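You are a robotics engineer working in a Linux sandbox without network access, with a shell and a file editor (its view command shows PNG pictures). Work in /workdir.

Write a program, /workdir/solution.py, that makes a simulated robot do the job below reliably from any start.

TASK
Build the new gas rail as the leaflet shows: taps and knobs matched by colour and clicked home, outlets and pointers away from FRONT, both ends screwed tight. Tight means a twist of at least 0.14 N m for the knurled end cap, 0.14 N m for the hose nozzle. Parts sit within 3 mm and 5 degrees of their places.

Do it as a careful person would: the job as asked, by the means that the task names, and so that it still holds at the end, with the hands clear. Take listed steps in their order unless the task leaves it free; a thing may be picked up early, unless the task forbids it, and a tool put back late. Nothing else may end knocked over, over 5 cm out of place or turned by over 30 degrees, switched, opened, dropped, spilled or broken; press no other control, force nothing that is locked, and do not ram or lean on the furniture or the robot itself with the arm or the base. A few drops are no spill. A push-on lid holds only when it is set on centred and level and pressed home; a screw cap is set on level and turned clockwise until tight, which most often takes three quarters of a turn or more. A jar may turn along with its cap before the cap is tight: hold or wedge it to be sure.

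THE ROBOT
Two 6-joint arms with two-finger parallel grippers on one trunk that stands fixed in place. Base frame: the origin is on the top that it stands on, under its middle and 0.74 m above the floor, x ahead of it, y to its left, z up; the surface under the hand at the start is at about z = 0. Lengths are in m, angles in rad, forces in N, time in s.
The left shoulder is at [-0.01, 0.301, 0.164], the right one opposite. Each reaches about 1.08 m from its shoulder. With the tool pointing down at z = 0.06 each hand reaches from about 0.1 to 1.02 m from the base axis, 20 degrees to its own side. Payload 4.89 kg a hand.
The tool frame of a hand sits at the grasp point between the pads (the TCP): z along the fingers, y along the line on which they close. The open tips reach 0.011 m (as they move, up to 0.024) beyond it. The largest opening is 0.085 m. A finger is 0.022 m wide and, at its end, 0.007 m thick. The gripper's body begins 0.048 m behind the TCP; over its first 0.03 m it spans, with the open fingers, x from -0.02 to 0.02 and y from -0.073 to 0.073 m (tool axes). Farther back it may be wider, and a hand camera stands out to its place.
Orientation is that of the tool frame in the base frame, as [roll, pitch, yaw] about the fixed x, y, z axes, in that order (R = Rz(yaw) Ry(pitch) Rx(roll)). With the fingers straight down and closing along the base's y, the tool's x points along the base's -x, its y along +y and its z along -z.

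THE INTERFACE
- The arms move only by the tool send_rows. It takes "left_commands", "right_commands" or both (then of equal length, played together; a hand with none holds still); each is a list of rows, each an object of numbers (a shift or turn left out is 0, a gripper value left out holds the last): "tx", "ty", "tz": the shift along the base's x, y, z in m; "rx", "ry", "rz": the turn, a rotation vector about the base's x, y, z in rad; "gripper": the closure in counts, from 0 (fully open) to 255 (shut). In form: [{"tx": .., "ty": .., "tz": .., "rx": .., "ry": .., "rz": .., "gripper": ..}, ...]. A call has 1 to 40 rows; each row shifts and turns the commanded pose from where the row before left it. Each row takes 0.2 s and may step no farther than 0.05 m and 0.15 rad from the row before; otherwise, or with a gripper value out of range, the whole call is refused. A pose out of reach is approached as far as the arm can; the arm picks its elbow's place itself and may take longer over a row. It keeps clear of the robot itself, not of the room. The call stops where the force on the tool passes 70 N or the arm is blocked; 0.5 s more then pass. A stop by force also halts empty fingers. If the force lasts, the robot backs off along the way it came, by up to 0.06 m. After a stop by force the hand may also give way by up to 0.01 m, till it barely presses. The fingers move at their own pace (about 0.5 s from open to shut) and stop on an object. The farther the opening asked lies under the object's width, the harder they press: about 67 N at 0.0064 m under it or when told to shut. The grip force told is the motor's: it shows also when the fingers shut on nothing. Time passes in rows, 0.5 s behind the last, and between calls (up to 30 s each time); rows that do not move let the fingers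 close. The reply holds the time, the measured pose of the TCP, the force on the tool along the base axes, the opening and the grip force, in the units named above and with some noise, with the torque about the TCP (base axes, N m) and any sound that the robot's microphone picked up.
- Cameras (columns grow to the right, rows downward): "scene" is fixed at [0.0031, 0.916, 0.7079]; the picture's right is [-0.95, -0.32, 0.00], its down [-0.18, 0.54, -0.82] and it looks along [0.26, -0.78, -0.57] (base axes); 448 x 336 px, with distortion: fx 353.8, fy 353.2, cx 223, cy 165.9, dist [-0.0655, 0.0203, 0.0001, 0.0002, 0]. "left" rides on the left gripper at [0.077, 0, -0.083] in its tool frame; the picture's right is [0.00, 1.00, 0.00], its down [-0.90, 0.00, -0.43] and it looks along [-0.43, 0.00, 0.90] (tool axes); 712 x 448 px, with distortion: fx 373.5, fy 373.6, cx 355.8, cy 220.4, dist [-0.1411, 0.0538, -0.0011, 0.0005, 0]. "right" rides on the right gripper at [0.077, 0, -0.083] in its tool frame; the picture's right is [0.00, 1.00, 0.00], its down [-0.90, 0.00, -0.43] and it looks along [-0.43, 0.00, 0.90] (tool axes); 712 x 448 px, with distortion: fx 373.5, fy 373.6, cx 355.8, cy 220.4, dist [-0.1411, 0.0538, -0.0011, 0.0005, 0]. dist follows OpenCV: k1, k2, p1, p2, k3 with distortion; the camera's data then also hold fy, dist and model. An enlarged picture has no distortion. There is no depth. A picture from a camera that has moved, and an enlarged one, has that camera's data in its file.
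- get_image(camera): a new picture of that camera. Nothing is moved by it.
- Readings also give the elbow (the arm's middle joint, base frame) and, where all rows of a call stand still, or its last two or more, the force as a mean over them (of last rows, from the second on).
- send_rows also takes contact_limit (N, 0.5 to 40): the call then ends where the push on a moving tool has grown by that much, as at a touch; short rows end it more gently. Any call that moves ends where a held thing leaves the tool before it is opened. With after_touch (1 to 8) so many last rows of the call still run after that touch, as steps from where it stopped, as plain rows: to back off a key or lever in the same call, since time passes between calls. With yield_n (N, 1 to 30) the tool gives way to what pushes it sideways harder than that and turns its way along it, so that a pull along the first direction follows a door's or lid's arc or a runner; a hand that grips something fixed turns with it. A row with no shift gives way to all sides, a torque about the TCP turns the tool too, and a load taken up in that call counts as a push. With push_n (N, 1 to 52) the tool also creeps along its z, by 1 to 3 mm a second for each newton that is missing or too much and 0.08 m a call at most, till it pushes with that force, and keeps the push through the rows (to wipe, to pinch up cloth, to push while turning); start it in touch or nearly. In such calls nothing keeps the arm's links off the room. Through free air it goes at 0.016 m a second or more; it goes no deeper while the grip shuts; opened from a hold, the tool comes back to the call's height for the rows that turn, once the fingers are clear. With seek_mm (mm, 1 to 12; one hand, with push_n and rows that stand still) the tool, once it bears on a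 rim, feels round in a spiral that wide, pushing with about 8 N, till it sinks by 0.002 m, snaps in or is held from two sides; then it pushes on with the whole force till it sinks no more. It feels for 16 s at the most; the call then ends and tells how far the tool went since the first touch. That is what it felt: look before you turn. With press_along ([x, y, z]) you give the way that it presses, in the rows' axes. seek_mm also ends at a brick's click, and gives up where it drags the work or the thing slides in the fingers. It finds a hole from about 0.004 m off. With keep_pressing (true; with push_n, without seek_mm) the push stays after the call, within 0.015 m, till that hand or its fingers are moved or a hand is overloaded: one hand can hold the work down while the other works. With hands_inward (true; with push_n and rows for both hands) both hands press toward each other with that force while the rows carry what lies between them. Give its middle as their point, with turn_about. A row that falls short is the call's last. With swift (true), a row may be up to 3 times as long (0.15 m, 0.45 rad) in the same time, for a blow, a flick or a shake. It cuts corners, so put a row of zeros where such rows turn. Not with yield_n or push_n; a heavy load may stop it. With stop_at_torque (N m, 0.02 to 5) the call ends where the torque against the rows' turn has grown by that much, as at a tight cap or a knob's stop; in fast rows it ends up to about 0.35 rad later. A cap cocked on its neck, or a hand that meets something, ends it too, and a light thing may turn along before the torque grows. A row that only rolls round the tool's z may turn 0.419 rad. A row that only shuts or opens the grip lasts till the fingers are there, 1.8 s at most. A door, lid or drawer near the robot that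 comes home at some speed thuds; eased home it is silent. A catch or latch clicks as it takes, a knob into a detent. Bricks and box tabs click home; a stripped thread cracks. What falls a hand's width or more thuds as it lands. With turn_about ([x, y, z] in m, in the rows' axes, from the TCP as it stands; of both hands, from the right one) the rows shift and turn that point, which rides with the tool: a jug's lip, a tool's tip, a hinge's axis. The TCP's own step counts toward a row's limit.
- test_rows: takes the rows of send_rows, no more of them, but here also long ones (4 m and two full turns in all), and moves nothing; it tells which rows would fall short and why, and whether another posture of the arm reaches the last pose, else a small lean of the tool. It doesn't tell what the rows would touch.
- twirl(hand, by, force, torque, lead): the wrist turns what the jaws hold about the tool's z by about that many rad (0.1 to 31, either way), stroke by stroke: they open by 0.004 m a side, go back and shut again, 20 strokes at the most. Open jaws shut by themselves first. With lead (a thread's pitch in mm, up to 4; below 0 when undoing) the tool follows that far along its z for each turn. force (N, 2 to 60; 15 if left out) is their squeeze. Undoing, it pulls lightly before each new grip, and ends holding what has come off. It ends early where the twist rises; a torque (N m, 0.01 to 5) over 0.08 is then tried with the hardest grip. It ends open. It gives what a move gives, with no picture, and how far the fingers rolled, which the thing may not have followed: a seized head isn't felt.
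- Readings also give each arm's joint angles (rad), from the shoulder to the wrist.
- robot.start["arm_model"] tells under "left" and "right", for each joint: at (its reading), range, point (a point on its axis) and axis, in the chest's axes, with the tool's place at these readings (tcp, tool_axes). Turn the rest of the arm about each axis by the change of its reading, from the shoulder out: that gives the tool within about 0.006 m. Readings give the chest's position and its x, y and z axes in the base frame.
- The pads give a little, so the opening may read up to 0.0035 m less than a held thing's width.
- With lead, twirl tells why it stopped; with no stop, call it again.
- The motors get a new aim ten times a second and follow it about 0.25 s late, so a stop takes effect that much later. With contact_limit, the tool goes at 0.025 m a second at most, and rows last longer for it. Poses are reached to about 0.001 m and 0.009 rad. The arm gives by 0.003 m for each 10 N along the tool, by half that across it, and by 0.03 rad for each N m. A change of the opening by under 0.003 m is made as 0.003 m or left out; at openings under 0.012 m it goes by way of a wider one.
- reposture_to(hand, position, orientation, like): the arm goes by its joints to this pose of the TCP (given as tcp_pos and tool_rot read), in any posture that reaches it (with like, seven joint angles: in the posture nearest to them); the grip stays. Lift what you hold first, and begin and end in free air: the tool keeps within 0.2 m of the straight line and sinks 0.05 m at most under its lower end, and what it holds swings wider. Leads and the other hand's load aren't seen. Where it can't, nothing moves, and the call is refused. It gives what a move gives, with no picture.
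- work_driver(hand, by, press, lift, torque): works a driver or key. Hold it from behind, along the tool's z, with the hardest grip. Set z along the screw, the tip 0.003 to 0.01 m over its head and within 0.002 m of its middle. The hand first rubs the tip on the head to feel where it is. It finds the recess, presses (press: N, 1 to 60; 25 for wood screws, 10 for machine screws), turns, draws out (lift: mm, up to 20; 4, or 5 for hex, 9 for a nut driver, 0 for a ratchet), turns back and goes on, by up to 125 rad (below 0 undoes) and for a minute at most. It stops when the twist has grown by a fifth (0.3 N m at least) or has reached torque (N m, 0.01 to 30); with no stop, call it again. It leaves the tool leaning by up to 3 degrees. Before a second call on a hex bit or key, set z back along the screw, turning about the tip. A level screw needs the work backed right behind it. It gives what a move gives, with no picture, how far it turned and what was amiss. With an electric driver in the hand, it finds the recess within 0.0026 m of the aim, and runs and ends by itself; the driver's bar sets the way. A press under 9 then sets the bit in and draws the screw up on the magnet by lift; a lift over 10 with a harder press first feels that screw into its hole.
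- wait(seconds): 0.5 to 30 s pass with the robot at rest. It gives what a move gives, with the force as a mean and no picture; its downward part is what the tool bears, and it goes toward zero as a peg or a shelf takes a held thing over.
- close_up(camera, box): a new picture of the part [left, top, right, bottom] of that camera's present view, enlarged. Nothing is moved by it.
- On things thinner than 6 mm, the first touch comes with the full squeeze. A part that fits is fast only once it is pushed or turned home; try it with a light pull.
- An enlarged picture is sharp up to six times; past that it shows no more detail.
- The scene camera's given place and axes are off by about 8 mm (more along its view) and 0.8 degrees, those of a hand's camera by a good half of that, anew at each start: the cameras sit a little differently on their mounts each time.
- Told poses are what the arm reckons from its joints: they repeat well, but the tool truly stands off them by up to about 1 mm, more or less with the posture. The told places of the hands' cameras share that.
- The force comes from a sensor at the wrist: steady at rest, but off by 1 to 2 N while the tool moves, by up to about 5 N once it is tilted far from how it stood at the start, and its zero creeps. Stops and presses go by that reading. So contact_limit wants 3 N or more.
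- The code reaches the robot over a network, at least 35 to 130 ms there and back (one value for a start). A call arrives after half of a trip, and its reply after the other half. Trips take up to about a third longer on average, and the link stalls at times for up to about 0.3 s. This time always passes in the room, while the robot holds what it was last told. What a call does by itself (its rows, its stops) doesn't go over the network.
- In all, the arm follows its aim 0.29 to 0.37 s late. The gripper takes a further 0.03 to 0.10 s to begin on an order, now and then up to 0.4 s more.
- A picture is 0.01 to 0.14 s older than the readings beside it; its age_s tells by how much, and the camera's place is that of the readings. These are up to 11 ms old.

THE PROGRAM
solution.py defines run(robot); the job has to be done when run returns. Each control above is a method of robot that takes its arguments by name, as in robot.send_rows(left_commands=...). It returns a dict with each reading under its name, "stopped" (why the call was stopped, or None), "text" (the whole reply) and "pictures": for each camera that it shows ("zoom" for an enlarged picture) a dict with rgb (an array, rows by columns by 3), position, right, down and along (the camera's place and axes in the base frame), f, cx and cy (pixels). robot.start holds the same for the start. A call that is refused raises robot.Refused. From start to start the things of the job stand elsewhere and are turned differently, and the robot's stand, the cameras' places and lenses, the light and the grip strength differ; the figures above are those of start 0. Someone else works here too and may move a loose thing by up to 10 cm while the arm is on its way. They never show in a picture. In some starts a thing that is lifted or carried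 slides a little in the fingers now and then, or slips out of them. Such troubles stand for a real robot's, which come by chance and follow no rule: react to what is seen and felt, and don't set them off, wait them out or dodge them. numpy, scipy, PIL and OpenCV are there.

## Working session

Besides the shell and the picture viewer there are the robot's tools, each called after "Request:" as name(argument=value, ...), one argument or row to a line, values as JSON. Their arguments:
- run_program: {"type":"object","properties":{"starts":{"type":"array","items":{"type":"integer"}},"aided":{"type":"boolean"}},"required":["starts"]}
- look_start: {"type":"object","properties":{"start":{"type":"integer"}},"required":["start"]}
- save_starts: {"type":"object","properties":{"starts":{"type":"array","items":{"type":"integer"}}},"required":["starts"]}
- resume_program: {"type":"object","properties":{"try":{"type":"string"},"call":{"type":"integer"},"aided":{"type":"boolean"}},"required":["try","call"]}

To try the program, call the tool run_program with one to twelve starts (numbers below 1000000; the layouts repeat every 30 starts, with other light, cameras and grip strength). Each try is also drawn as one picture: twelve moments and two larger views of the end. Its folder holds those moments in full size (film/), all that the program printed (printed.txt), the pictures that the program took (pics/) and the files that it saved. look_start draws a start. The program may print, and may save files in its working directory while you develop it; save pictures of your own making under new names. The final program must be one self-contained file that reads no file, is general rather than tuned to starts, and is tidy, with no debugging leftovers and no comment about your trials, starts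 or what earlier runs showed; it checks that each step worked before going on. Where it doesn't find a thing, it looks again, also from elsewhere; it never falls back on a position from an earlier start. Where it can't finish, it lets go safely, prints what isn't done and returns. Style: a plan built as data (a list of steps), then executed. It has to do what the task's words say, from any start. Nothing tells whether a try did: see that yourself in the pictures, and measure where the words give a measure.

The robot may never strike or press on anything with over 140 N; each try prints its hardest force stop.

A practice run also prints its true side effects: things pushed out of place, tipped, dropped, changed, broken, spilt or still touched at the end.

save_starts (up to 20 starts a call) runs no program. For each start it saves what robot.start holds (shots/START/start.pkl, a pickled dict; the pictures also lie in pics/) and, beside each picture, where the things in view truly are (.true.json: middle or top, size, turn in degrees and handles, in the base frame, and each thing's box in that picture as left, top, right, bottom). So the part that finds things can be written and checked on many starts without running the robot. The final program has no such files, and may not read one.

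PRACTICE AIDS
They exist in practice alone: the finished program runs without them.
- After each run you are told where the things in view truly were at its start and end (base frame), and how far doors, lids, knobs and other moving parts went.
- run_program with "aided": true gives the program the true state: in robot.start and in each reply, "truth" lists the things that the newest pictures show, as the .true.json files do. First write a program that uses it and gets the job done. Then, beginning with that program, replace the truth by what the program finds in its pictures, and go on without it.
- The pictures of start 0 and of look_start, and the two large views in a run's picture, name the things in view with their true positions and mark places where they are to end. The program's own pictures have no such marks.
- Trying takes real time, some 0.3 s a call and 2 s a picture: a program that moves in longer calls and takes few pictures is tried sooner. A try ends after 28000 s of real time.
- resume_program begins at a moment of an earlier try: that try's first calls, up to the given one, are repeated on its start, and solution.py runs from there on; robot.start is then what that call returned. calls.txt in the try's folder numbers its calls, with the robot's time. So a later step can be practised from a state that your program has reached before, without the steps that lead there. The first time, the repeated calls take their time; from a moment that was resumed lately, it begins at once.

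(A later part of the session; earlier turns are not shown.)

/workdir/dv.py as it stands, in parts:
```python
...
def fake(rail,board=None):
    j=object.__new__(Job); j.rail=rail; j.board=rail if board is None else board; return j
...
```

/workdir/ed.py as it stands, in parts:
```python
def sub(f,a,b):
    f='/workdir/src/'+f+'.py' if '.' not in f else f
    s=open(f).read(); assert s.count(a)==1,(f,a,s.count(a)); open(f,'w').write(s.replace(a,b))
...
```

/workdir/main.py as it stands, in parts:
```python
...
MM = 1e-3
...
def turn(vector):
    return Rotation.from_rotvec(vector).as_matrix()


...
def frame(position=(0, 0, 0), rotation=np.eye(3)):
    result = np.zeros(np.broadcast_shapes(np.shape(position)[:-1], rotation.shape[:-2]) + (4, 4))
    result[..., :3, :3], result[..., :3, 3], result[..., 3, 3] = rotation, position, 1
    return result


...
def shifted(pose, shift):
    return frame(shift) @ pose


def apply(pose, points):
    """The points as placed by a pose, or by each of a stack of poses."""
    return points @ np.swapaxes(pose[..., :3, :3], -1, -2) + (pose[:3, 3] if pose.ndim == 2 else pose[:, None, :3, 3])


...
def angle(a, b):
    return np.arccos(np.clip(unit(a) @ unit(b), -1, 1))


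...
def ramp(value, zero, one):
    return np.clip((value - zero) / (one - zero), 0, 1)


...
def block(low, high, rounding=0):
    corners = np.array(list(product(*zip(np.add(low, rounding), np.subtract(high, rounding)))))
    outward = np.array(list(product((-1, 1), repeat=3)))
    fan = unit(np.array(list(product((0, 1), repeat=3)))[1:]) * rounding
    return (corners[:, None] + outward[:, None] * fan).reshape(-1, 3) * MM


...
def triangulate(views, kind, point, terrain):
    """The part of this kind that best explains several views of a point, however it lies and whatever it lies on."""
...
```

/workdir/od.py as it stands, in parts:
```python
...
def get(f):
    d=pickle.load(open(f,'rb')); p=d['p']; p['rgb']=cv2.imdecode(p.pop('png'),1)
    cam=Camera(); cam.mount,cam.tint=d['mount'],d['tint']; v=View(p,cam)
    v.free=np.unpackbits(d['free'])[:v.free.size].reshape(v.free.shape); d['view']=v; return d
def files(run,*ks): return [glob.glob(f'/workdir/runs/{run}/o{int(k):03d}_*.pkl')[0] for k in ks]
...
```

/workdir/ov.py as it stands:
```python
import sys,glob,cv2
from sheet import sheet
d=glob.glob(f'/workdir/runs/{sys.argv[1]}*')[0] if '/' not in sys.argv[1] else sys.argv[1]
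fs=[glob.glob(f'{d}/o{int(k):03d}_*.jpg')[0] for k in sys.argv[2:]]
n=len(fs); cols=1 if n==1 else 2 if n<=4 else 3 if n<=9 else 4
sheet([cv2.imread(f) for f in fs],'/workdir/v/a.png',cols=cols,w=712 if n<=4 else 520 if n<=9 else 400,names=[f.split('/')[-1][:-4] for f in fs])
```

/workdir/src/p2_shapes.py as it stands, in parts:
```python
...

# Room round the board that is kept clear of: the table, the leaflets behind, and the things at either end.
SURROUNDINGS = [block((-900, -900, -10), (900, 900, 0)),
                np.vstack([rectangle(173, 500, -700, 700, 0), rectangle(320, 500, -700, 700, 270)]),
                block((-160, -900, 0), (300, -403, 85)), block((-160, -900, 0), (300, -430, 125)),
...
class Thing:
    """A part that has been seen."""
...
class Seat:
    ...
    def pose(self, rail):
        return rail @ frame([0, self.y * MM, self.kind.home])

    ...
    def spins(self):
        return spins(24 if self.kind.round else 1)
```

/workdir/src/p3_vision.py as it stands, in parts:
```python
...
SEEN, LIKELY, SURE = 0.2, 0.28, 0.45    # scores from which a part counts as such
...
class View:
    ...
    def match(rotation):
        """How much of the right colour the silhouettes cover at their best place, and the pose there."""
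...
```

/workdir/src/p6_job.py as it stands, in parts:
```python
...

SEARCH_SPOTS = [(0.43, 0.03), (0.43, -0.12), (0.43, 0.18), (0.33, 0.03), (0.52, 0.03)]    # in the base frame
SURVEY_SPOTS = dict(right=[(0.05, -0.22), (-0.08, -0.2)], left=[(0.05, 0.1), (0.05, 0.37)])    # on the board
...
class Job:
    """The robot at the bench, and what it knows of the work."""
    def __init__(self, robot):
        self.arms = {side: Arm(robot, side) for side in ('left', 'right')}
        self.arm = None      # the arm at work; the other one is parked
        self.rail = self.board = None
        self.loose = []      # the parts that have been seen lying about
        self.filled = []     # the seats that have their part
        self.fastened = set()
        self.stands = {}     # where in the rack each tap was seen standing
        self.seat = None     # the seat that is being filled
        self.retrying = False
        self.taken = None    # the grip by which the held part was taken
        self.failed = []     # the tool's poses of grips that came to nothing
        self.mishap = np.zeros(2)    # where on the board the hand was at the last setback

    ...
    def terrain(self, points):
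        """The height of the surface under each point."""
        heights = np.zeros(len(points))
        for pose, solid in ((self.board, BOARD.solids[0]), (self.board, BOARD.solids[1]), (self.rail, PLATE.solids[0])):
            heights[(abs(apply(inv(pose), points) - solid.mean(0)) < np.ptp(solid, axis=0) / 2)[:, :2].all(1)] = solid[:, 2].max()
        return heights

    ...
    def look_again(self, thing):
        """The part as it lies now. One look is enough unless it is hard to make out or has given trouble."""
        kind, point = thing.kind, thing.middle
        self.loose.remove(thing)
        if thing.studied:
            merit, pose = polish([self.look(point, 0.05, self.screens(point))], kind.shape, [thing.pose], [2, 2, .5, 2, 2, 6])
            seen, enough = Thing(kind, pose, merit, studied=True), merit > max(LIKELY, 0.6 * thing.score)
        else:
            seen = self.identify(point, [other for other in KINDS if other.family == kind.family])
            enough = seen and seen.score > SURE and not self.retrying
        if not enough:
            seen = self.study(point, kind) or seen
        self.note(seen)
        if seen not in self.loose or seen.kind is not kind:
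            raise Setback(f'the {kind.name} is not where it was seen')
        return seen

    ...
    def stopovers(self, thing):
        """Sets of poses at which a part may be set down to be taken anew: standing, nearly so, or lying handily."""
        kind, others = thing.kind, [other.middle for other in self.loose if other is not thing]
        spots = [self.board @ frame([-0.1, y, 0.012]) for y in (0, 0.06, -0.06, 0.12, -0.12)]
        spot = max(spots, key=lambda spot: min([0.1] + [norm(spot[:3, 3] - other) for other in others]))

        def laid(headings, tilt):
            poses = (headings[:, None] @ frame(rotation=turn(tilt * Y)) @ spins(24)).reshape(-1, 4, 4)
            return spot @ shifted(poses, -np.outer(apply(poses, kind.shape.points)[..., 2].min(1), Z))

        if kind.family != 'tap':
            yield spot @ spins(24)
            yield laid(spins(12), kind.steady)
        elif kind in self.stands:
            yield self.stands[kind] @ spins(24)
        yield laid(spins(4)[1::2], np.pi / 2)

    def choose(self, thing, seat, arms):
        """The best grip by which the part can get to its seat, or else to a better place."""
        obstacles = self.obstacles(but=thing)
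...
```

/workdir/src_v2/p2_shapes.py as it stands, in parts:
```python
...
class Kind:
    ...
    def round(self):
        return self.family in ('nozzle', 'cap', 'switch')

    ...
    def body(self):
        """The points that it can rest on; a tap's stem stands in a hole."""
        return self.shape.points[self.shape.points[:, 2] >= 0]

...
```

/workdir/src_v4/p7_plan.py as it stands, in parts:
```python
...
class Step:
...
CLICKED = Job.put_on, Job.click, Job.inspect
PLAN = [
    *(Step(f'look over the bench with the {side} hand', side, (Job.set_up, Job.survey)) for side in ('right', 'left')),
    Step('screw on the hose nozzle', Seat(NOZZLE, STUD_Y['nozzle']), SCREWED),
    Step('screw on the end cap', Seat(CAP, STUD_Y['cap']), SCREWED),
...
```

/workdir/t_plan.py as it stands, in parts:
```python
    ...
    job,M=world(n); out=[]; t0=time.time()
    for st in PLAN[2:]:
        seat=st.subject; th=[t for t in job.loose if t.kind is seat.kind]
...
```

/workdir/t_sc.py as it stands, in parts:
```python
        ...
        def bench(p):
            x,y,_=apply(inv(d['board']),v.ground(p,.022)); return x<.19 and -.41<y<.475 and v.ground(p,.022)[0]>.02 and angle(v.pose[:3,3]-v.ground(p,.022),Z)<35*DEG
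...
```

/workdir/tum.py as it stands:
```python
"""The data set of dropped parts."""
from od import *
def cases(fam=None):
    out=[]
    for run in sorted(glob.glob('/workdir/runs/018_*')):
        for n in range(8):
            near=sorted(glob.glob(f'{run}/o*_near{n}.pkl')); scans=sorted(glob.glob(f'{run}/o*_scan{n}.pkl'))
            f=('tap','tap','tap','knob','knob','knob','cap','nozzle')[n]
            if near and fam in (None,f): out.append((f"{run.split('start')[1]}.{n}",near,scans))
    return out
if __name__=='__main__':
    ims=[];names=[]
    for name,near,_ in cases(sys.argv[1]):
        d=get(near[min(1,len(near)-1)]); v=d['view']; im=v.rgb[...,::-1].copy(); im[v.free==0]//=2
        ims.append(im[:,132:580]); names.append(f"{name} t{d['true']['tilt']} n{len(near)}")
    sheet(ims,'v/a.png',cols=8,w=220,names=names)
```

View /workdir/v/a.png

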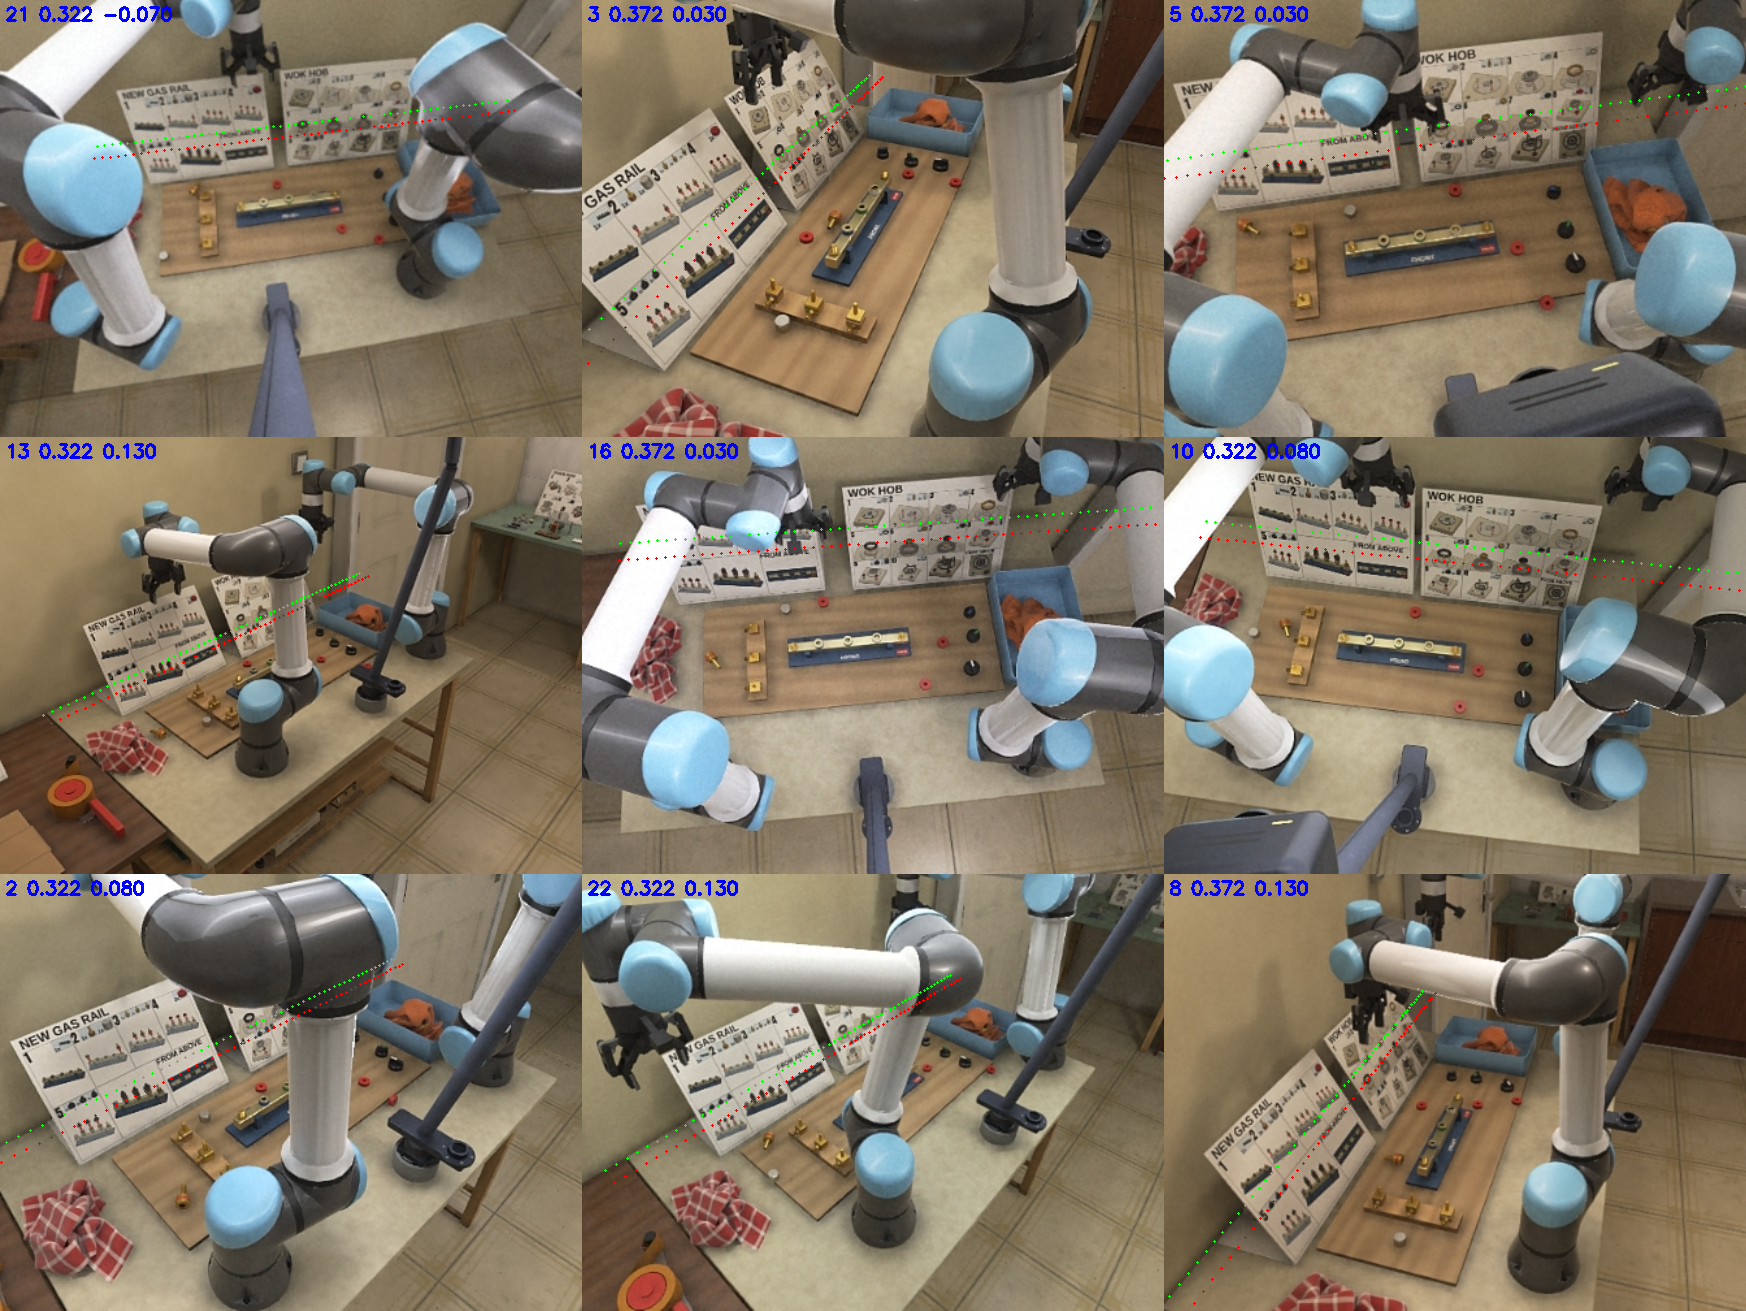

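```bash
cd /workdir; python ov.py 021_start51 62 63 64 109 112 72; cat src/p3_vision.py
```

```text
# ---------------------------------------------------------------- vision

WOOD = np.array([0.22, 0.35])    # log(R/G), log(G/B) of the work board in neutral light
SEEN, LIKELY, SURE = 0.2, 0.28, 0.45    # scores from which a part counts as such
HUE_WEIGHTS = np.float32([[.45, .45, .45], [1.2, -1.2, 0], [.7, .7, -1.4]])    # hue counts more than shade

TESTS = dict(
    red=lambda a, b, l, e: ramp(a, .45, .75) * ramp(b, .75, .5),
    brass=lambda a, b, l, e: ramp(b, .42, .62) * ramp(a, .65, .45),
    blue=lambda a, b, l, e: ramp(b, .1, -.15),
    green=lambda a, b, l, e: ramp(a, .25, .1) * ramp(b - a, .35, .55),
    white=lambda a, b, l, e: ramp(b, .5, .3) * ramp(b, -.25, -.1) * ramp(a, -.2, -.08) * ramp(l, -.7, -.4),
    steel=lambda a, b, l, e: ramp(a + b, .5, .35) * ramp(a + b, -.12, -.02) * ramp(l, -.9, -.6),
    black=lambda a, b, l, e: ramp(l, -.3, -.6) * ramp(a + b, .55, .35) * ramp(a + b, -.15, -.05),
    plate=lambda a, b, l, e: ramp(b, .2, -.1),
    label=lambda a, b, l, e: ramp(a, .15, .4) * ramp(b, .5, .3),
    plain=lambda a, b, l, e: ramp(e, .008, .004),
    hollow=lambda a, b, l, e: ramp(e, .003, .007))


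def lens_matrix(picture):
    return np.array([[picture['f'], 0, picture['cx']], [0, picture.get('fy', picture['f']), picture['cy']], [0, 0, 1]])


def sample(image, pixels, how=cv2.INTER_NEAREST):
    """The image's values at a pixel, or at a list or table of pixels."""
    if not np.size(pixels):
        return np.zeros(pixels.shape[:-1] + image.shape[2:])
    values = cv2.remap(image, np.array(pixels, np.float32, ndmin=3), None, how, borderMode=cv2.BORDER_REPLICATE)
    return values.reshape(pixels.shape[:-1] + image.shape[2:])


class Camera:
    """What has been learnt about a hand's camera: the error of its mount and its colour cast."""

    def __init__(self):
        self.mount = frame()
        self.tint = np.array([0, 0, 4.65])


class View:
    """A picture, freed of its lens's distortion, and the place from which it was taken."""

    def __init__(self, picture, camera):
        axes = np.c_[picture['right'], picture['down'], picture['along']]
        self.camera, self.told = camera, frame(picture['position'], Rotation.from_matrix(axes).as_matrix())
        self.rgb, self.lens = picture['rgb'], lens_matrix(picture)
        self.free = np.pad(np.ones(np.subtract(self.rgb.shape[:2], 6), np.uint8), 3)    # where nothing is in the way
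        if np.any(picture.get('dist', 0)):
            self.lens = self.lens @ np.diag([0.92, 0.92, 1])
            maps = cv2.initUndistortRectifyMap(lens_matrix(picture), np.array(picture['dist']), None, self.lens,
                                               self.free.shape[::-1], cv2.CV_32FC1)
            self.rgb = cv2.remap(self.rgb, *maps, cv2.INTER_CUBIC, borderMode=cv2.BORDER_REPLICATE)
            self.free &= cv2.remap(self.free, *maps, cv2.INTER_NEAREST)
        self.roots = cv2.GaussianBlur(np.sqrt(np.float32(self.rgb) / 255), (0, 0), 0.8)
        self.smooth = cv2.transform(self.roots, HUE_WEIGHTS)
        self.maps = {}

    @property
    def pose(self):
        return self.told @ self.camera.mount

    def pixels(self, points):
        seen = apply(inv(self.pose), points) @ self.lens.T
        return seen[..., :2] / seen[..., 2:].clip(0.01)

    def ground(self, pixels, z):
        """Where the rays through these pixels come to the height z."""
        rays, eye = np.insert(pixels, 2, 1, -1) @ (self.pose[:3, :3] @ inv(self.lens)).T, self.pose[:3, 3]
        return eye + rays * ((z - eye[2]) / rays[..., 2:].clip(None, -1e-3))

    def scale(self, points):
        """Pixels per mm at these points."""
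        return self.lens[0, 0] * MM / apply(inv(self.pose), points)[..., 2].clip(0.01)

    @property
    def bench_scale(self):
        return self.scale(self.ground(self.lens[:2, 2], 0.02))

    def share_shown(self, shape, pose):
        return sample(self.free, self.outline(shape, pose)[1]).mean()

    def silhouette(self, things):
        mask = np.zeros_like(self.free)
        for shape, pose in things:
            for solid in shape.solids:
                cv2.fillConvexPoly(mask, cv2.convexHull(np.int32(self.pixels(apply(pose, solid)))), 1)
        return mask

    def hide(self, things):
        """Notes that these things, each a shape and its pose, stand in the way."""
        self.free &= 1 - self.silhouette(things)
        return self

    def shows(self, points):
        return sample(self.free, self.pixels(points)) > 0

    @cached_property
    def tones(self):
        red, green, blue = cv2.split(np.log(255 * self.roots ** 2 + 4))
        tones = red - green, green - blue, (red + green + blue) / 3
        grey = cv2.GaussianBlur(sum(cv2.split(self.roots)) / 3, (0, 0), 1)
        busy = cv2.GaussianBlur(cv2.magnitude(cv2.Sobel(grey, -1, 1, 0), cv2.Sobel(grey, -1, 0, 1)) / 8, (0, 0), 2)
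        return [tone - np.float32(tint) for tone, tint in zip(tones, self.camera.tint)] + [busy]

    def colour(self, name, reach=0):
        """How well each pixel, or the best one within reach of it, passes a test."""
        if (name, reach) not in self.maps:
            self.maps[name, reach] = cv2.dilate(TESTS[name](*self.tones), np.ones((2 * reach + 1,) * 2))
        return self.maps[name, reach]

    def grain(self, blur, spread=0):
        """The direction of the edges at each pixel, as the cosine and sine of twice its angle."""
        key = max(0.5, 2 ** (round(2 * np.log2(blur + 0.1)) / 2)), max(0.7, round(spread))
        if key not in self.maps:
            image = cv2.GaussianBlur(self.smooth, (0, 0), key[0])
            gx, gy = (cv2.Sobel(image, -1, *order, scale=(key[0] + 1) / 8) for order in ((1, 0), (0, 1)))
            xx, xy, yy = (cv2.GaussianBlur(sum(cv2.split(a * b)), (0, 0), key[1]) for a, b in ((gx, gx), (gx, gy), (gy, gy)))
            self.maps[key] = np.dstack([xx - yy, 2 * xy]) / (xx + yy + 0.015 ** 2)[..., None]
        return self.maps[key]

    def normals(self, points, directions):
        return unit(self.pixels(points + 0.1 * MM * directions) - self.pixels(points))[:, ::-1] * [-1, 1]

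    def outline(self, shape, pose):
        """The edge points that face the camera, in the shape's own frame; their pixels, and the normals there."""
        points, directions = shape.outline(apply(inv(pose), self.pose[:3, 3]))
        placed = apply(pose, points)
        return points, self.pixels(placed), self.normals(placed, directions @ pose[:3, :3].T)

    def edges(self, pixels, normals, reach):
        """How far along each normal the nearest strong edge lies, and how sure that is."""
        shares = np.linspace(-1, 1, 25)
        at = np.float32(pixels[:, None] + (shares * reach[:, None])[..., None] * normals[:, None])
        across, along = np.float32(normals[:, None]), np.float32(normals[:, None, ::-1] * [-1, 1])
        slope = norm(sum(sign / 4.2 * sample(self.smooth, at + 0.7 * sign * across + side * along, cv2.INTER_LINEAR)
                         for sign, side in product((-1, 1), (-2, 0, 2))), axis=2)
        before, here, after = slope[:, :-2], slope[:, 1:-1], slope[:, 2:]
        merit = (here >= before) * (here > after) * np.sqrt(here) * np.exp(-1.5 * shares[1:-1] ** 2)
        best = np.arange(len(pixels)), merit.argmax(1)
        a, b, c = before[best], here[best], after[best]
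        offset = reach * (shares[1 + best[1]] + ((a - c) / (2 * (a - 2 * b + c) - 1e-9)).clip(-.5, .5) / 12)
        return offset, (merit[best] > 0) * ramp(b, 0.006, 0.025) * sample(self.free, pixels)


def agreement(view, shape, pose, blur, shifts=np.zeros((1, 2)), every=1):
    """How well edges and surfaces bear out the shape at this pose (0 to 1), for each shift of the picture."""
    def mean(values, pixels, doubt):
        pixels = np.float32(pixels) + np.float32(shifts)[:, None]
        free = sample(view.free, pixels)
        return (values(pixels) * free).sum(1) / (free.sum(1) + doubt), ramp(free.sum(1), 0, 8 / every)

    def lined_up(grain, normals):
        wanted = np.float32(np.c_[normals[:, 0] ** 2 - normals[:, 1] ** 2, 2 * normals.prod(1)])
        return lambda pixels: np.einsum('spc,pc->sp', sample(grain, pixels), wanted).clip(-0.3)

    _, pixels, normals = (part[::every] for part in view.outline(shape, pose))
    scale = view.scale(apply(pose, shape.middle))
    result = mean(lined_up(view.grain(blur * scale), normals), pixels, 0.04 / shape.pitch / every)[0].clip(0)
    for name, points in shape.surfaces(apply(inv(pose), view.pose[:3, 3]), pose[2, :3]):
        points = apply(pose, points[::every])
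        if name == 'ribbed':
            values = lined_up(view.grain(0, scale), view.normals(points, pose[:3, 2]))
        else:
            values = partial(sample, view.colour(name, int(blur * scale)))
        share, seen = mean(values, view.pixels(points), 1e-6)
        result *= 1 - 0.7 * seen * ramp(share, 0.6, 0.1)
    return result


def score(view, shape, pose):
    return agreement(view, shape, pose, 0.2)[0]


def slide(view, shape, pose, reach, step):
    """Slides the shape across the picture, by up to reach mm, to where it agrees best."""
    middle = apply(pose, shape.middle)
    steps = np.arange(-reach, reach + 0.1, step) * view.scale(middle)
    shifts = np.array(list(product(steps, steps)))
    merit = agreement(view, shape, pose, 0.45 * step, shifts, every=2)
    return merit.max(), shifted(pose, view.ground(view.pixels(middle) + shifts[merit.argmax()], middle[2]) - middle)


def nudged(pose, pivot, change, axes=np.eye(3)):
    """The pose shifted (mm) along and turned (degrees) about the axes, round the pivot."""
    return frame(pivot + axes @ change[:3] * MM, turn(axes @ change[3:] * DEG)) @ shifted(pose, -pivot)


def departure(shape, guess, pose, axes):
    """The nudge, round the shape's middle, that takes the guess to the pose."""
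    return np.r_[(apply(pose, shape.middle) - apply(guess, shape.middle)) @ axes / MM, turn_between(guess, pose) @ axes / DEG]


def pull(view, shape, pose, reach, axes):
    """The normal equations for the nudge that takes the outline onto the nearest edges within reach mm."""
    points, pixels, normals = view.outline(shape, pose)
    placed = apply(pose, points)
    scale, arms = view.scale(placed), placed - apply(pose, shape.middle)
    offset, weight = view.edges(pixels, normals, np.maximum(reach * scale, 2))
    motions = np.r_[axes.T[:, None] * MM + 0 * arms, np.cross(axes.T[:, None] * DEG, arms)]
    slopes = ((view.pixels(placed + 0.01 * motions) - pixels) * normals).sum(2) / 0.01 / scale
    weight = weight / (1 + (offset / scale / (0.3 * reach)) ** 2) * 0.6 * shape.pitch / MM
    return slopes * weight @ np.c_[slopes.T, offset / scale]


def refine(views, shape, guess, slack, reaches=(2, 1.5, 1, 0.7, 0.5), axes=np.eye(3), start=None):
    """Draws the outline onto the pictures' edges; slack is how far the guess may be off (mm, degrees)."""
    pivot, stiffness = apply(guess, shape.middle), 1 / np.square(slack)
    pose = guess if start is None else start
    change = departure(shape, guess, pose, axes)
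    for reach in reaches:
        equations = sum(pull(view, shape, pose, reach, axes) for view in views)
        change = change + np.linalg.solve(np.diag(stiffness) + equations[:, :6], equations[:, 6] - change * stiffness)
        pose = nudged(guess, pivot, change, axes)
    return pose


def polish(views, shape, guesses, slack, rounds=8):
    """Refines each guess, then shakes the best one out of false fits; returns its score and pose."""
    def attempt(guess, start):
        pose = refine(views, shape, guess, slack, start=start)
        return np.mean([score(view, shape, pose) for view in views]), pose, guess

    chance = np.random.default_rng(0)
    best = max((attempt(guess, guess) for guess in guesses), key=itemgetter(0))
    for _ in range(rounds):
        shake = chance.normal(size=6) * np.minimum(slack, [1.2, 1.2, 1.2, 4, 4, 4])
        best = max(best, attempt(best[2], nudged(best[1], apply(best[1], shape.middle), shake)), key=itemgetter(0))
    return best[:2]


def fit_held(view, shape, expected, axes):
    """The score and the pose of a held part, which may have slid a little along the pads or pitched between them."""
    shape, middle = Shape(shape.solids, shape.lines), apply(expected, shape.middle)

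    def merit(pose, blur=0.2):
        doubt = norm(departure(shape, expected, pose, axes) / [4, 4, 7, 9, 9, 9])
        return agreement(view, shape, pose, blur)[0] * np.exp(-doubt ** 2 / 2)

    starts = [nudged(expected, middle, np.array([x, 0, z, 0, pitch, 0]), axes)
              for x, z, pitch in product((-4, -2, 0, 2, 4), (-4, -2, 0, 2, 4, 6, 8), (-12, -6, 0, 6, 12))]
    starts = [expected, *sorted(starts, key=partial(merit, blur=0.5))[-8:]]
    pose = max((refine([view], shape, expected, [1.5, 1, 2, 0.4, 3, 0.4], axes=axes, start=start) for start in starts), key=merit)
    return score(view, shape, pose), pose


def peaks(view, image, least):
    """The pixels at which a patch of about a part's size stands out in the image, strongest first."""
    scale = view.bench_scale
    soft = cv2.GaussianBlur(image, (0, 0), 10 * scale)
    xx, xy, yy = (cv2.Sobel(soft, -1, *order) / 4 for order in ((2, 0), (1, 1), (0, 2)))
    merit = -((xx + yy) / 2 + np.hypot((xx - yy) / 2, xy)) * (10 * scale) ** 2
    found = np.argwhere((merit == cv2.dilate(merit, np.ones((int(24 * scale),) * 2))) & (merit > least))[:, ::-1]
    return sorted(found, key=lambda pixel: -sample(merit, pixel))


def blobs(view):
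    """Small things that differ from their surroundings: (pixel, shares of some colours), strongest first."""
    ground = cv2.medianBlur(np.uint8(255 * view.roots), int(35 * view.bench_scale) * 2 + 1) / np.float32(255)
    contrast = norm(view.smooth - ground @ HUE_WEIGHTS.T, axis=2).clip(0, 0.15)
    shares = {name: cv2.GaussianBlur(view.colour(name), (0, 0), 8 * view.bench_scale)
              for name in ('red', 'black', 'brass', 'blue')}
    return [(pixel, {name: sample(share, pixel) for name, share in shares.items()}) for pixel in peaks(view, contrast, 0.012)]


def suspects(shares):
    """The kinds of part that a blob with these shares of colour may be."""
    likely = dict(switch=shares['red'] > .25, knob=shares['black'] > .25, tap=shares['brass'] > .03,
                  nozzle=shares['brass'] > .03, cap=shares['red'] < .25 and shares['brass'] < .15 and shares['blue'] < .5)
    return [kind for kind in KINDS if likely[kind.family]]


def standing_free(view, thing):
    """The share of bare ground round a thing."""
    margin = np.ones((2 * int(3 * view.scale(thing.middle)) + 1,) * 2)
    mask = cv2.dilate(view.silhouette([(thing.kind.shape, thing.pose)]), margin)
    surface = thing.kind.shape.surface
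    bare = view.free * view.colour('plain') * (1 - view.colour(surface) * (surface != 'steel'))
    return bare[cv2.dilate(mask, None) > mask].mean() if mask.any() else 0


def plausibility(thing, terrain):
    """1 if a thing would stay as it lies; less if it would tip over, and least if it is sunk into the bench."""
    points = apply(thing.pose, thing.kind.body)
    core = points + (thing.middle - points) * [0.5, 0.5, 0]
    if (terrain(core) - core[:, 2]).max() > 4 * MM:
        return 0.3
    feet = np.float32(points[points[:, 2] < terrain(points) + 2.5 * MM, :2] / MM)
    steady = len(feet) and cv2.pointPolygonTest(cv2.convexHull(feet), tuple(thing.middle[:2] / MM), True) > -2
    return 1 if steady else 0.6


def recognise(view, ways, point, terrain):
    """The part that best explains the picture near a point; each way is a kind and its own direction that is up."""
    levels, slack = np.unique(terrain(point + ring(22, 0))), [5, 5, 0.5, 4, 4, 10]

    def resting(kind, rotation, place, level):
        height = level - ((kind.body - kind.shape.middle) @ rotation[2]).min()
        return frame(view.ground(view.pixels(place), height) - rotation @ kind.shape.middle, rotation)

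    def settled(kind, pose, level):
        rotation = align(pose[:3, 2], Z) @ pose[:3, :3] if angle(pose[:3, 2], Z) < 9 * DEG else pose[:3, :3]
        return resting(kind, rotation, apply(pose, kind.shape.middle), level)

    def sketch(kind, up):
        rotations = spins(1 if kind.round and abs(up[2]) > 0.99 else 24)[:, :3, :3] @ align(up, Z)
        slid = [slide(view, kind.shape, resting(kind, rotation, point, levels.mean()), 18, 2) for rotation in rotations]
        slid.sort(key=itemgetter(0), reverse=True)
        return slid[0][0], kind, up, [pose for _, pose in slid[:4]]

    def fits(kind, up, guesses):
        rough = polish([view], kind.shape, guesses, slack, rounds=3)[1]
        for level in levels:
            pose = polish([view], kind.shape, [settled(kind, rough, level)], slack, rounds=2)[1]
            thing = Thing(kind, settled(kind, pose, level))
            likely = (1 if up is kind.rests[0] else 0.85) * plausibility(thing, terrain)
            shown = ramp(view.share_shown(kind.shape, thing.pose), 0.3, 0.8)
            thing.score = score(view, kind.shape, thing.pose) * standing_free(view, thing) * likely * shown
            yield thing

    sketches = sorted((sketch(*way) for way in ways), key=itemgetter(0))
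    things = [thing for merit, *way in sketches[-4:] if merit > max(0.1, 0.6 * sketches[-1][0]) for thing in fits(*way)]
    return max(things, key=attrgetter('score'), default=None)


def likeness(view, surface, point):
    """A coarse picture and its zoom: 1 on this surface and on what it encloses, 0 where hidden, -1 elsewhere."""
    zoom = 0.7 / view.scale(point)
    found, free = (cv2.resize(np.float32(image), None, fx=zoom, fy=zoom, interpolation=cv2.INTER_AREA)
                   for image in (view.colour(surface), view.free))
    enclosed = binary_fill_holes(cv2.morphologyEx(np.uint8(found > 0.3), cv2.MORPH_CLOSE, np.ones((5, 5))))
    return (2 * np.maximum(found, cv2.erode(np.uint8(enclosed), None)) - 1) * free, zoom


def locate(views, surface, point):
    """The place near a point, or above it, at which several views agree on a patch of this surface."""
    places = point + np.array(list(product(range(-36, 37, 3), range(-36, 37, 3), range(-15, 90, 3)))) * MM
    merit = -6 * norm(places - point, axis=1)
    for view in views:
        image, zoom = likeness(view, surface, point)
        patches = cv2.GaussianBlur(image, (0, 0), 7) - 0.8 * cv2.GaussianBlur(image, (0, 0), 22)
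        merit += sample(patches, view.pixels(places) * zoom)
    return places[merit.argmax()]


def triangulate(views, kind, point, terrain):
    """The part of this kind that best explains several views of a point, however it lies and whatever it lies on."""
    shape, slack, chance = kind.shape, [3, 3, 3, 8, 8, 8], np.random.default_rng(0)
    places = point + np.array(list(product(np.arange(-10.5, 11, 1.5), repeat=3))) * MM
    coarse = [(view, *likeness(view, shape.surface, point)) for view in views]

    def match(rotation):
        """How much of the right colour the silhouettes cover at their best place, and the pose there."""
        pose, covered = frame(point - rotation @ shape.middle, rotation), 0
        for view, image, zoom in coarse:
            stencil = np.zeros((61, 61), np.float32)
            for solid in shape.solids:
                corners = (view.pixels(apply(pose, solid)) - view.pixels(point)) * zoom + 30
                cv2.fillConvexPoly(stencil, cv2.convexHull(np.int32(16 * corners)), 1, shift=4)
            covered += sample(cv2.filter2D(image, -1, stencil), view.pixels(places) * zoom)
        return covered.max(), shifted(pose, places[covered.argmax()] - point)

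    def climbed(best):
        for spread in np.linspace(9, 2, 20) * DEG:
            best = max(best, match(turn(chance.normal(size=3) * spread) @ best[1][:3, :3]), key=itemgetter(0))
        return best[1]

    def merit(fit):
        body = apply(fit[1], kind.body)
        return fit[0] * max(match(fit[1][:3, :3])[0], 1) ** 2 * ramp((terrain(body) - body[:, 2]).max(), 0.012, 0.003)

    rough = sorted(map(match, Rotation.random(1200, chance).as_matrix()), key=itemgetter(0))
    single = [recognise(view, [(kind, up) for up in leaning(*range(0, 181, 15))], point, terrain) for view in views]
    guesses = [*map(climbed, rough[-24:]), *(thing.pose for thing in single if thing)]
    _, pose = max((polish(views, shape, [guess], slack, rounds=1) for guess in guesses), key=merit)
    best, pose = polish(views, shape, [pose], slack)
    shown = max(view.share_shown(shape, pose) for view in views)
    return Thing(kind, pose, best * ramp(shown, 0.3, 0.8), studied=True)


def fit_rail(view, shape, guess, slack, reaches):
    """The score and the pose of the rail's shape, which stands flat on the board."""
    pose = refine([view], shape, shifted(guess, -guess[2, 3] * Z), [slack, slack, 0.1, 0.02, 0.02, slack / 3], reaches)
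    return score(view, shape, pose), pose


def search_rail(view):
    """The score and the pose of the rail, wherever it stands in the picture."""
    guesses = [slide(view, RAIL, guess, 20, 2.5)[1] for blueness in (0.8, 0.6) for guess in rail_guesses(view, blueness)]
    fits = [fit_rail(view, RAIL, guess, 5, (4, 3, 2, 1.5, 1, 0.7, 0.5)) for guess in guesses
            if view.share_shown(RAIL, guess) > 0.9]
    return max(fits, key=itemgetter(0), default=(0, None))


def rail_guesses(view, blueness):
    """Poses of the rail, either way round, for each blue patch of about its plate's size."""
    blue = cv2.morphologyEx(np.uint8(view.colour('plate') > blueness), cv2.MORPH_CLOSE, np.ones((41, 41)))
    for border in cv2.findContours(blue, cv2.RETR_EXTERNAL, cv2.CHAIN_APPROX_SIMPLE)[0]:
        corners = cv2.boxPoints(cv2.minAreaRect(np.float32(view.ground(border[:, 0], 0.024)[:, :2] / MM))) * MM
        across, along = sorted(np.diff(corners[:3], axis=0), key=norm)
        if 0.05 < norm(across) < 0.12 and 0.27 < norm(along) < 0.38:
            yield from frame([*corners.mean(0), 0], turn(np.arctan2(-along[0], along[1]) * Z)) @ spins(2)


def balance_colours(view, board):
    """Learns the camera's colour cast from the bare wood."""
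    points = apply(board, np.array(list(product(range(-140, 141, 10), range(-390, 391, 10), [12]))) * MM)
    pixels = view.pixels(points[view.shows(points)])
    view.camera.tint = view.camera.tint + [np.median(sample(tone, pixels)) for tone in view.tones[:3]] - np.r_[WOOD, 0]


def calibrate(views, rail, own_view, tool):
    """Sets the camera's mount so that the views agree on the rail, and its own view shows the pads where they are.

    Returns the rail's pose and the misfit in mm."""
    def placed(x):
        return nudged(shifted(rail, -rail[2, 3] * Z), rail[:3, 3], np.r_[x[6:8], 0, 0, 0, x[8]])

    def sighting(view, shape, place, weight):
        pose = slide(view, shape, place(best), reach, reach / 8)[1]
        pose = refine([view], shape, pose, np.array([10, 10, 8, 1, 1, 2]) * reach / 20, reaches)
        points, pixels, normals = view.outline(shape, pose)
        normals *= weight * (sample(view.free, pixels) / view.scale(apply(pose, points)))[:, None]
        return lambda x: ((view.pixels(apply(place(x), points)) - pixels) * normals).sum(1)

    def misfit(x):
        own_view.camera.mount = frame(x[:3] * MM, turn(x[3:6] * DEG))
        return np.concatenate([errors(x) for errors in sightings] + [x[:6] / np.repeat([5, 0.6], 3)])

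    best = np.zeros(9)
    for reach, reaches in ((20, (5, 4, 3, 2, 2, 1.5, 1, 1)), (4, (2, 1.5, 1, 1)), (1, (1, 0.7, 0.5))):
        sightings = [sighting(view, RAIL, placed, 1) for view in views]
        if reach < 20:
            sightings.append(sighting(own_view, PADS, lambda _: tool, 6))
        best = least_squares(misfit, best).x
        spread = np.sqrt(np.mean(misfit(best) ** 2))
    return placed(best), spread
```

View /workdir/v/a.png

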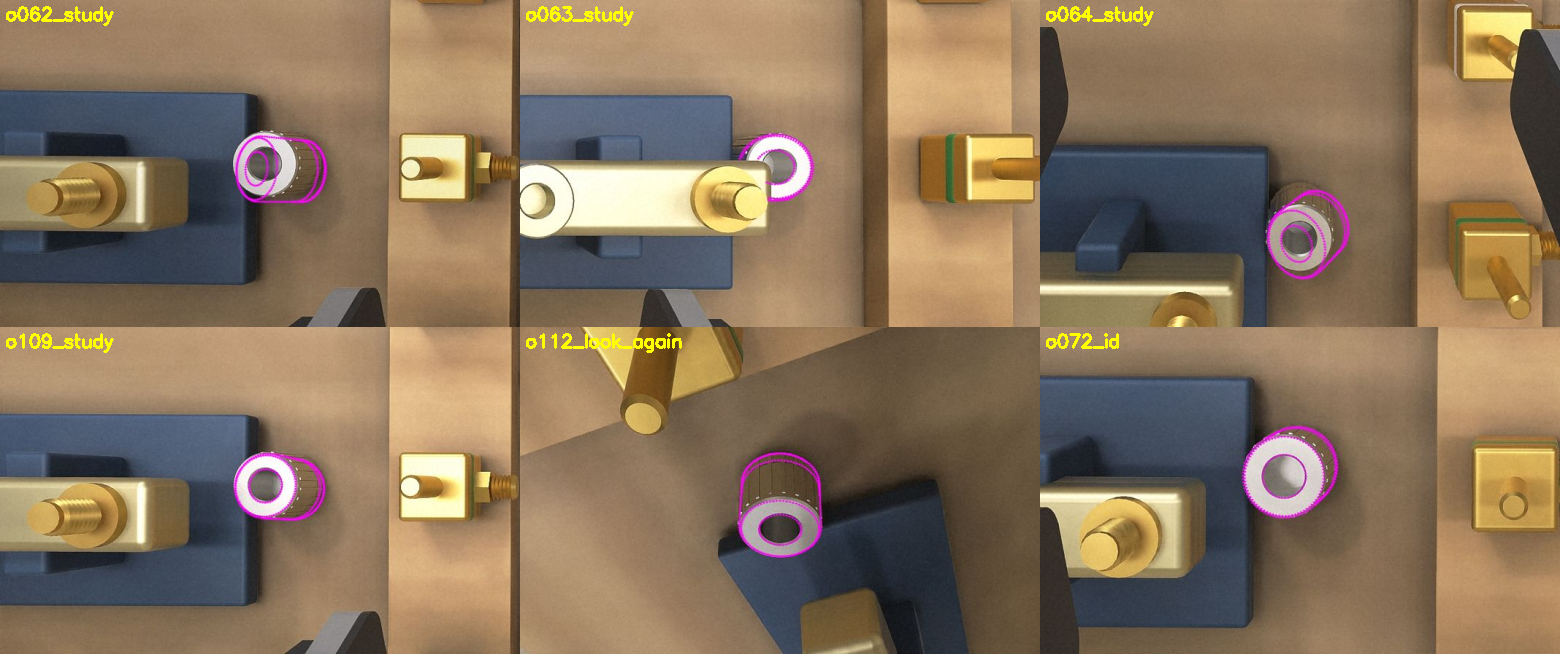

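```bash
cd /workdir; cat ed.py; cp -r src src_v5; python - <<'E'
from ed import *
sub('src/p3_vision.py','''def plausibility(thing, terrain):
    """1 if a thing would stay as it lies; less if it would tip over, and least if it is sunk into the bench."""
    points = apply(thing.pose, thing.kind.body)
    core = points + (thing.middle - points) * [0.5, 0.5, 0]
    if (terrain(core) - core[:, 2]).max() > 4 * MM:
        return 0.3
''','''def sunk(thing, terrain):
    """How deep a thing reaches into the bench, leaving aside what it only grazes with its sides."""
    points = apply(thing.pose, thing.kind.body)
    core = points + (thing.middle - points) * [0.5, 0.5, 0]
    return (terrain(core) - core[:, 2]).max()


def plausibility(thing, terrain):
    """1 if a thing would stay as it lies; less if it would tip over, and least if it is sunk into the bench."""
    if sunk(thing, terrain) > 4 * MM:
        return 0.3
    points = apply(thing.pose, thing.kind.body)
''')
sub('src/p3_vision.py','''        body = apply(fit[1], kind.body)
        return fit[0] * max(match(fit[1][:3, :3])[0], 1) ** 2 * ramp((terrain(body) - body[:, 2]).max(), 0.012, 0.003)
''','''        covered = max(match(fit[1][:3, :3])[0], 1)
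        return fit[0] * covered ** 2 * ramp(sunk(Thing(kind, fit[1]), terrain), 0.012, 0.003)
''')
sub('src/p2_shapes.py','''# Room round the board that is kept clear of: the table, the leaflets behind, and the things at either end.
SURROUNDINGS = [block((-900, -900, -10), (900, 900, 0)),
''','''# Room round the board that is kept clear of: the table, the wall and the leaflets behind, and things at either end.
SURROUNDINGS = [block((-900, -900, -10), (900, 900, 0)), block((360, -1200, 0), (900, 1200, 1500)),
''')
sub('src/p6_job.py','(0.33, 0.03), (0.52, 0.03)]','(0.33, 0.03), (0.47, 0.03)]')
sub('src/p6_job.py','''        self.arm = None      # the arm at work; the other one is parked
''','''        self.arm = self.arms['right']    # the arm at work; the other one is parked
''')
sub('src/p6_job.py','merit > max(LIKELY, 0.6 * thing.score)','merit > max(SEEN, 0.4 * thing.score)')
sub('src/p6_job.py','''        """Sets of poses at which a part may be set down to be taken anew: standing, nearly so, or lying handily."""''',
'''        """Sets of poses at which a part may be set down to be taken anew, the most upright ones first."""''')
sub('src/p6_job.py','''        def laid(headings, tilt):
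            poses = (headings[:, None] @ frame(rotation=turn(tilt * Y)) @ spins(24)).reshape(-1, 4, 4)
            return spot @ shifted(poses, -np.outer(apply(poses, kind.shape.points)[..., 2].min(1), Z))

''','''        def grounded(poses):
            return spot @ shifted(poses, -np.outer(apply(poses, kind.shape.points)[..., 2].min(1), Z))

        def laid(headings, tilt):
            return grounded((headings[:, None] @ frame(rotation=turn(tilt * Y)) @ spins(24)).reshape(-1, 4, 4))

''')
sub('src/p6_job.py','''        yield laid(spins(4)[1::2], np.pi / 2)
''','''        yield laid(spins(4)[1::2], np.pi / 2)
        if norm(thing.middle - spot[:3, 3]) > 0.04:    # just as it lies, but with room round it
            yield grounded(spins(12) @ frame(rotation=thing.pose[:3, :3]))
''')
sub('src/p7_plan.py','''PLAN = [
''','''PLAN = [
    Step('draw both hands back', None, (Job.stand_clear,)),
''')
E
sed -i 's/PLAN\[2:\]/PLAN[3:]/' t_plan.py; sh mk.sh; cat st.py | head -40; cat od.py
```

```text
def sub(f,a,b):
    f='/workdir/src/'+f+'.py' if '.' not in f else f
    s=open(f).read(); assert s.count(a)==1,(f,a,s.count(a)); open(f,'w').write(s.replace(a,b))
def between(f,a,b,new):
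    f='/workdir/src/'+f+'.py' if '.' not in f else f
    s=open(f).read(); assert s.count(a)==1,(a,s.count(a)); i=s.index(a); j=s.index(b,i) if b else len(s); open(f,'w').write(s[:i]+new+s[j:])
from tum import *
for name,near,_ in cases(sys.argv[1])[int(sys.argv[2])::2]:
    D=[get(f) for f in near]; views=[d['view'] for d in D]; views=views[:1]+views[2:] if len(views)>3 else views
    for v,d in zip([d['view'] for d in D],D):
        v.free[:]=0; v.free[3:-3,3:-3]=1; v.hide([(hand_shape(d['opening']),d['tool'])])
    kind=BY[D[0]['kind']]; t0=time.process_time()
    p=D[0]['point'].copy(); p[2]=.022; p=locate(views,kind.shape.surface,p)
    if p[2]<.06: [v.hide([(MANIFOLD,D[0]['rail'])]) for v in views]
    t=triangulate(views,kind,p,fake(D[0]['rail'],D[0]['board']).terrain); pose=t.pose
    tr=D[-1]['true']; c=apply(pose,(kind.shape.points.min(0)+kind.shape.points.max(0))/2)
    if t.score<.5 or norm(c-tr['centre'])>.0035 or abs(angle(pose[:3,2],Z)/DEG-tr['tilt'])>4: print(name,f"s{t.score:.2f} tilt {angle(pose[:3,2],Z)/DEG:.0f}/{tr['tilt']}",(c-tr['centre'])*1e3,np.array([score(v,kind.shape,pose) for v in views]).round(2).tolist() if t.score<.5 else '',f'{time.process_time()-t0:.1f}s',flush=True)
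    pickle.dump(pose,open(f'v/st_{name}.pkl','wb'))
"""Offline access to saved overlays."""
from dv import *
def get(f):
    d=pickle.load(open(f,'rb')); p=d['p']; p['rgb']=cv2.imdecode(p.pop('png'),1)
    cam=Camera(); cam.mount,cam.tint=d['mount'],d['tint']; v=View(p,cam)
    v.free=np.unpackbits(d['free'])[:v.free.size].reshape(v.free.shape); d['view']=v; return d
def files(run,*ks): return [glob.glob(f'/workdir/runs/{run}/o{int(k):03d}_*.pkl')[0] for k in ks]
BY={k.name:k for k in KINDS}
def plain_for(run,d):
    """The plain picture taken from the same place as a saved overlay."""
    for f in sorted(glob.glob(f'/workdir/runs/{run}/pics/*[lr]*t.json')):
        if 'true' not in f and norm(np.array(json.load(open(f))['position'])-d['p']['position'])<3e-4: return View(pic(f[:-5]+'.png'),d['view'].camera)
```

```bash
cd /workdir; cat > t_cap.py <<'E'
from tum import *
for ks in ((62,63,64),(78,79,80),(121,122,123),(157,158,159),(109,110,111)):
    D=[get(f) for f in files('021_start51',*ks)]; views=[d['view'] for d in D]
    t=triangulate(views,CAP,D[0]['point'],fake(D[0]['rail'],D[0]['board']).terrain)
    print(ks,round(t.score,2),t.middle*1e3,round(angle(t.pose[:3,2],Z)/DEG))
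E
nproc; (python t_cap.py > v/cap.txt &) ; for f in cap knob; do for k in 0 1; do (python st.py $f $k > v/st_$f$k.txt 2>&1 &) ; done; done; sleep 420; cat v/cap.txt v/st_cap?.txt v/st_knob?.txt; pgrep -f st.py | wc -l
```

```text
2
(62, 63, 64) 0.52 [312.5 108.8  22.3] 176
(78, 79, 80) 0.55 [312.3 107.9  22.1] 178
(121, 122, 123) 0.52 [312.6 108.9  22.4] 175
(157, 158, 159) 0.54 [312.7 108.8  22.4] 175
(109, 110, 111) 0.54 [312.7 109.   22.4] 175
1.6 s0.49 tilt 88/87 [ 0.6  0.5 -0.3] [0.61, 0.35, 0.5] 15.7s
23.5 s0.45 tilt 90/90 [ 1.4  1.5 -1.1] [0.52, 0.28, 0.54] 15.7s
8.4 s0.44 tilt 162/132 [-1.7  2.5 -1.4] [0.36, 0.27, 0.67] 13.8s
0
```

```bash
cd /workdir; awk 'length>120 {print FILENAME":"FNR": "$0}' src/p*.py; python -m pyflakes main.py 2>&1 | head; tail -c 200 src/p5_grips.py | cat -A | tail -3
```

```text
src/p2_shapes.py:70: MANIFOLD = Shape(RAIL.solids[1:] + [block((-22, y - 8, 24), (22, y + 8, 62)) for y in (-108.5, 108.5)])    # with its posts
src/p2_shapes.py:95:     finger = [(x, half + y, tip - z, 0) for x in (-11, 0, 11) for y, z in ((0, 0), (7.5, 0), (4, 9), (11, 18), (14, 34))]
src/p3_vision.py:118:             xx, xy, yy = (cv2.GaussianBlur(sum(cv2.split(a * b)), (0, 0), key[1]) for a, b in ((gx, gx), (gx, gy), (gy, gy)))
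src/p3_vision.py:191:     return np.r_[(apply(pose, shape.middle) - apply(guess, shape.middle)) @ axes / MM, turn_between(guess, pose) @ axes / DEG]
src/p3_vision.py:243:     pose = max((refine([view], shape, expected, [1.5, 1, 2, 0.4, 3, 0.4], axes=axes, start=start) for start in starts), key=merit)
src/p3_vision.py:263:     return [(pixel, {name: sample(share, pixel) for name, share in shares.items()}) for pixel in peaks(view, contrast, 0.012)]
src/p3_vision.py:269:                   nozzle=shares['brass'] > .03, cap=shares['red'] < .25 and shares['brass'] < .15 and shares['blue'] < .5)
src/p3_vision.py:395:     guesses = [slide(view, RAIL, guess, 20, 2.5)[1] for blueness in (0.8, 0.6) for guess in rail_guesses(view, blueness)]
src/p4_arms.py:89:             change = np.linalg.solve(slopes @ slopes.swapaxes(1, 2) + 1e-4 * np.eye(5), slopes @ error[..., None])[..., 0]
src/p4_arms.py:94:         leeway = np.c_[joints - self.limits[:, 0], self.limits[:, 1] - joints, joints[:, 2] - 0.2, np.sin(joints[:, 4]) - 0.1]
src/p4_arms.py:107:         return {f'{self.side}_commands': [dict(zip(('tx', 'ty', 'tz', 'rx', 'ry', 'rz'), map(float, step))) for step in steps]}
src/p4_arms.py:165:         """Presses straight down, harder and harder, until there is a click or the grip gives; says whether it clicked."""
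src/p4_arms.py:196:         plain, seen = self.robot.start['pictures'][self.side], apply(inv(self.pose @ self.eye @ self.camera.mount), point)
src/p4_arms.py:197:         pixel = cv2.projectPoints(seen[None], np.zeros(3), np.zeros(3), lens_matrix(plain), np.array(plain['dist']))[0].ravel()
src/p6_job.py:127:         self.board = refine([view], BOARD, slide(view, BOARD, self.rail, 20, 2.5)[1], [9, 9, .1, .1, .1, 2], (5, 4, 3, 2, 2))
src/p6_job.py:150:             heights[(abs(apply(inv(pose), points) - solid.mean(0)) < np.ptp(solid, axis=0) / 2)[:, :2].all(1)] = solid[:, 2].max()
src/p6_job.py:256:             merit, pose = polish([self.look(point, 0.05, self.screens(point))], kind.shape, [thing.pose], [2, 2, .5, 2, 2, 6])
src/p7_plan.py:18:     *(Step(f'set a switch on the {colour} tap', Seat(SWITCH, y), (Job.put_on, Job.inspect)) for colour, y in SOCKET_Y.items()),
python3.13: No module named pyflakes
            if direction not in given:$
                given.add(direction)$
                yield grip$
```

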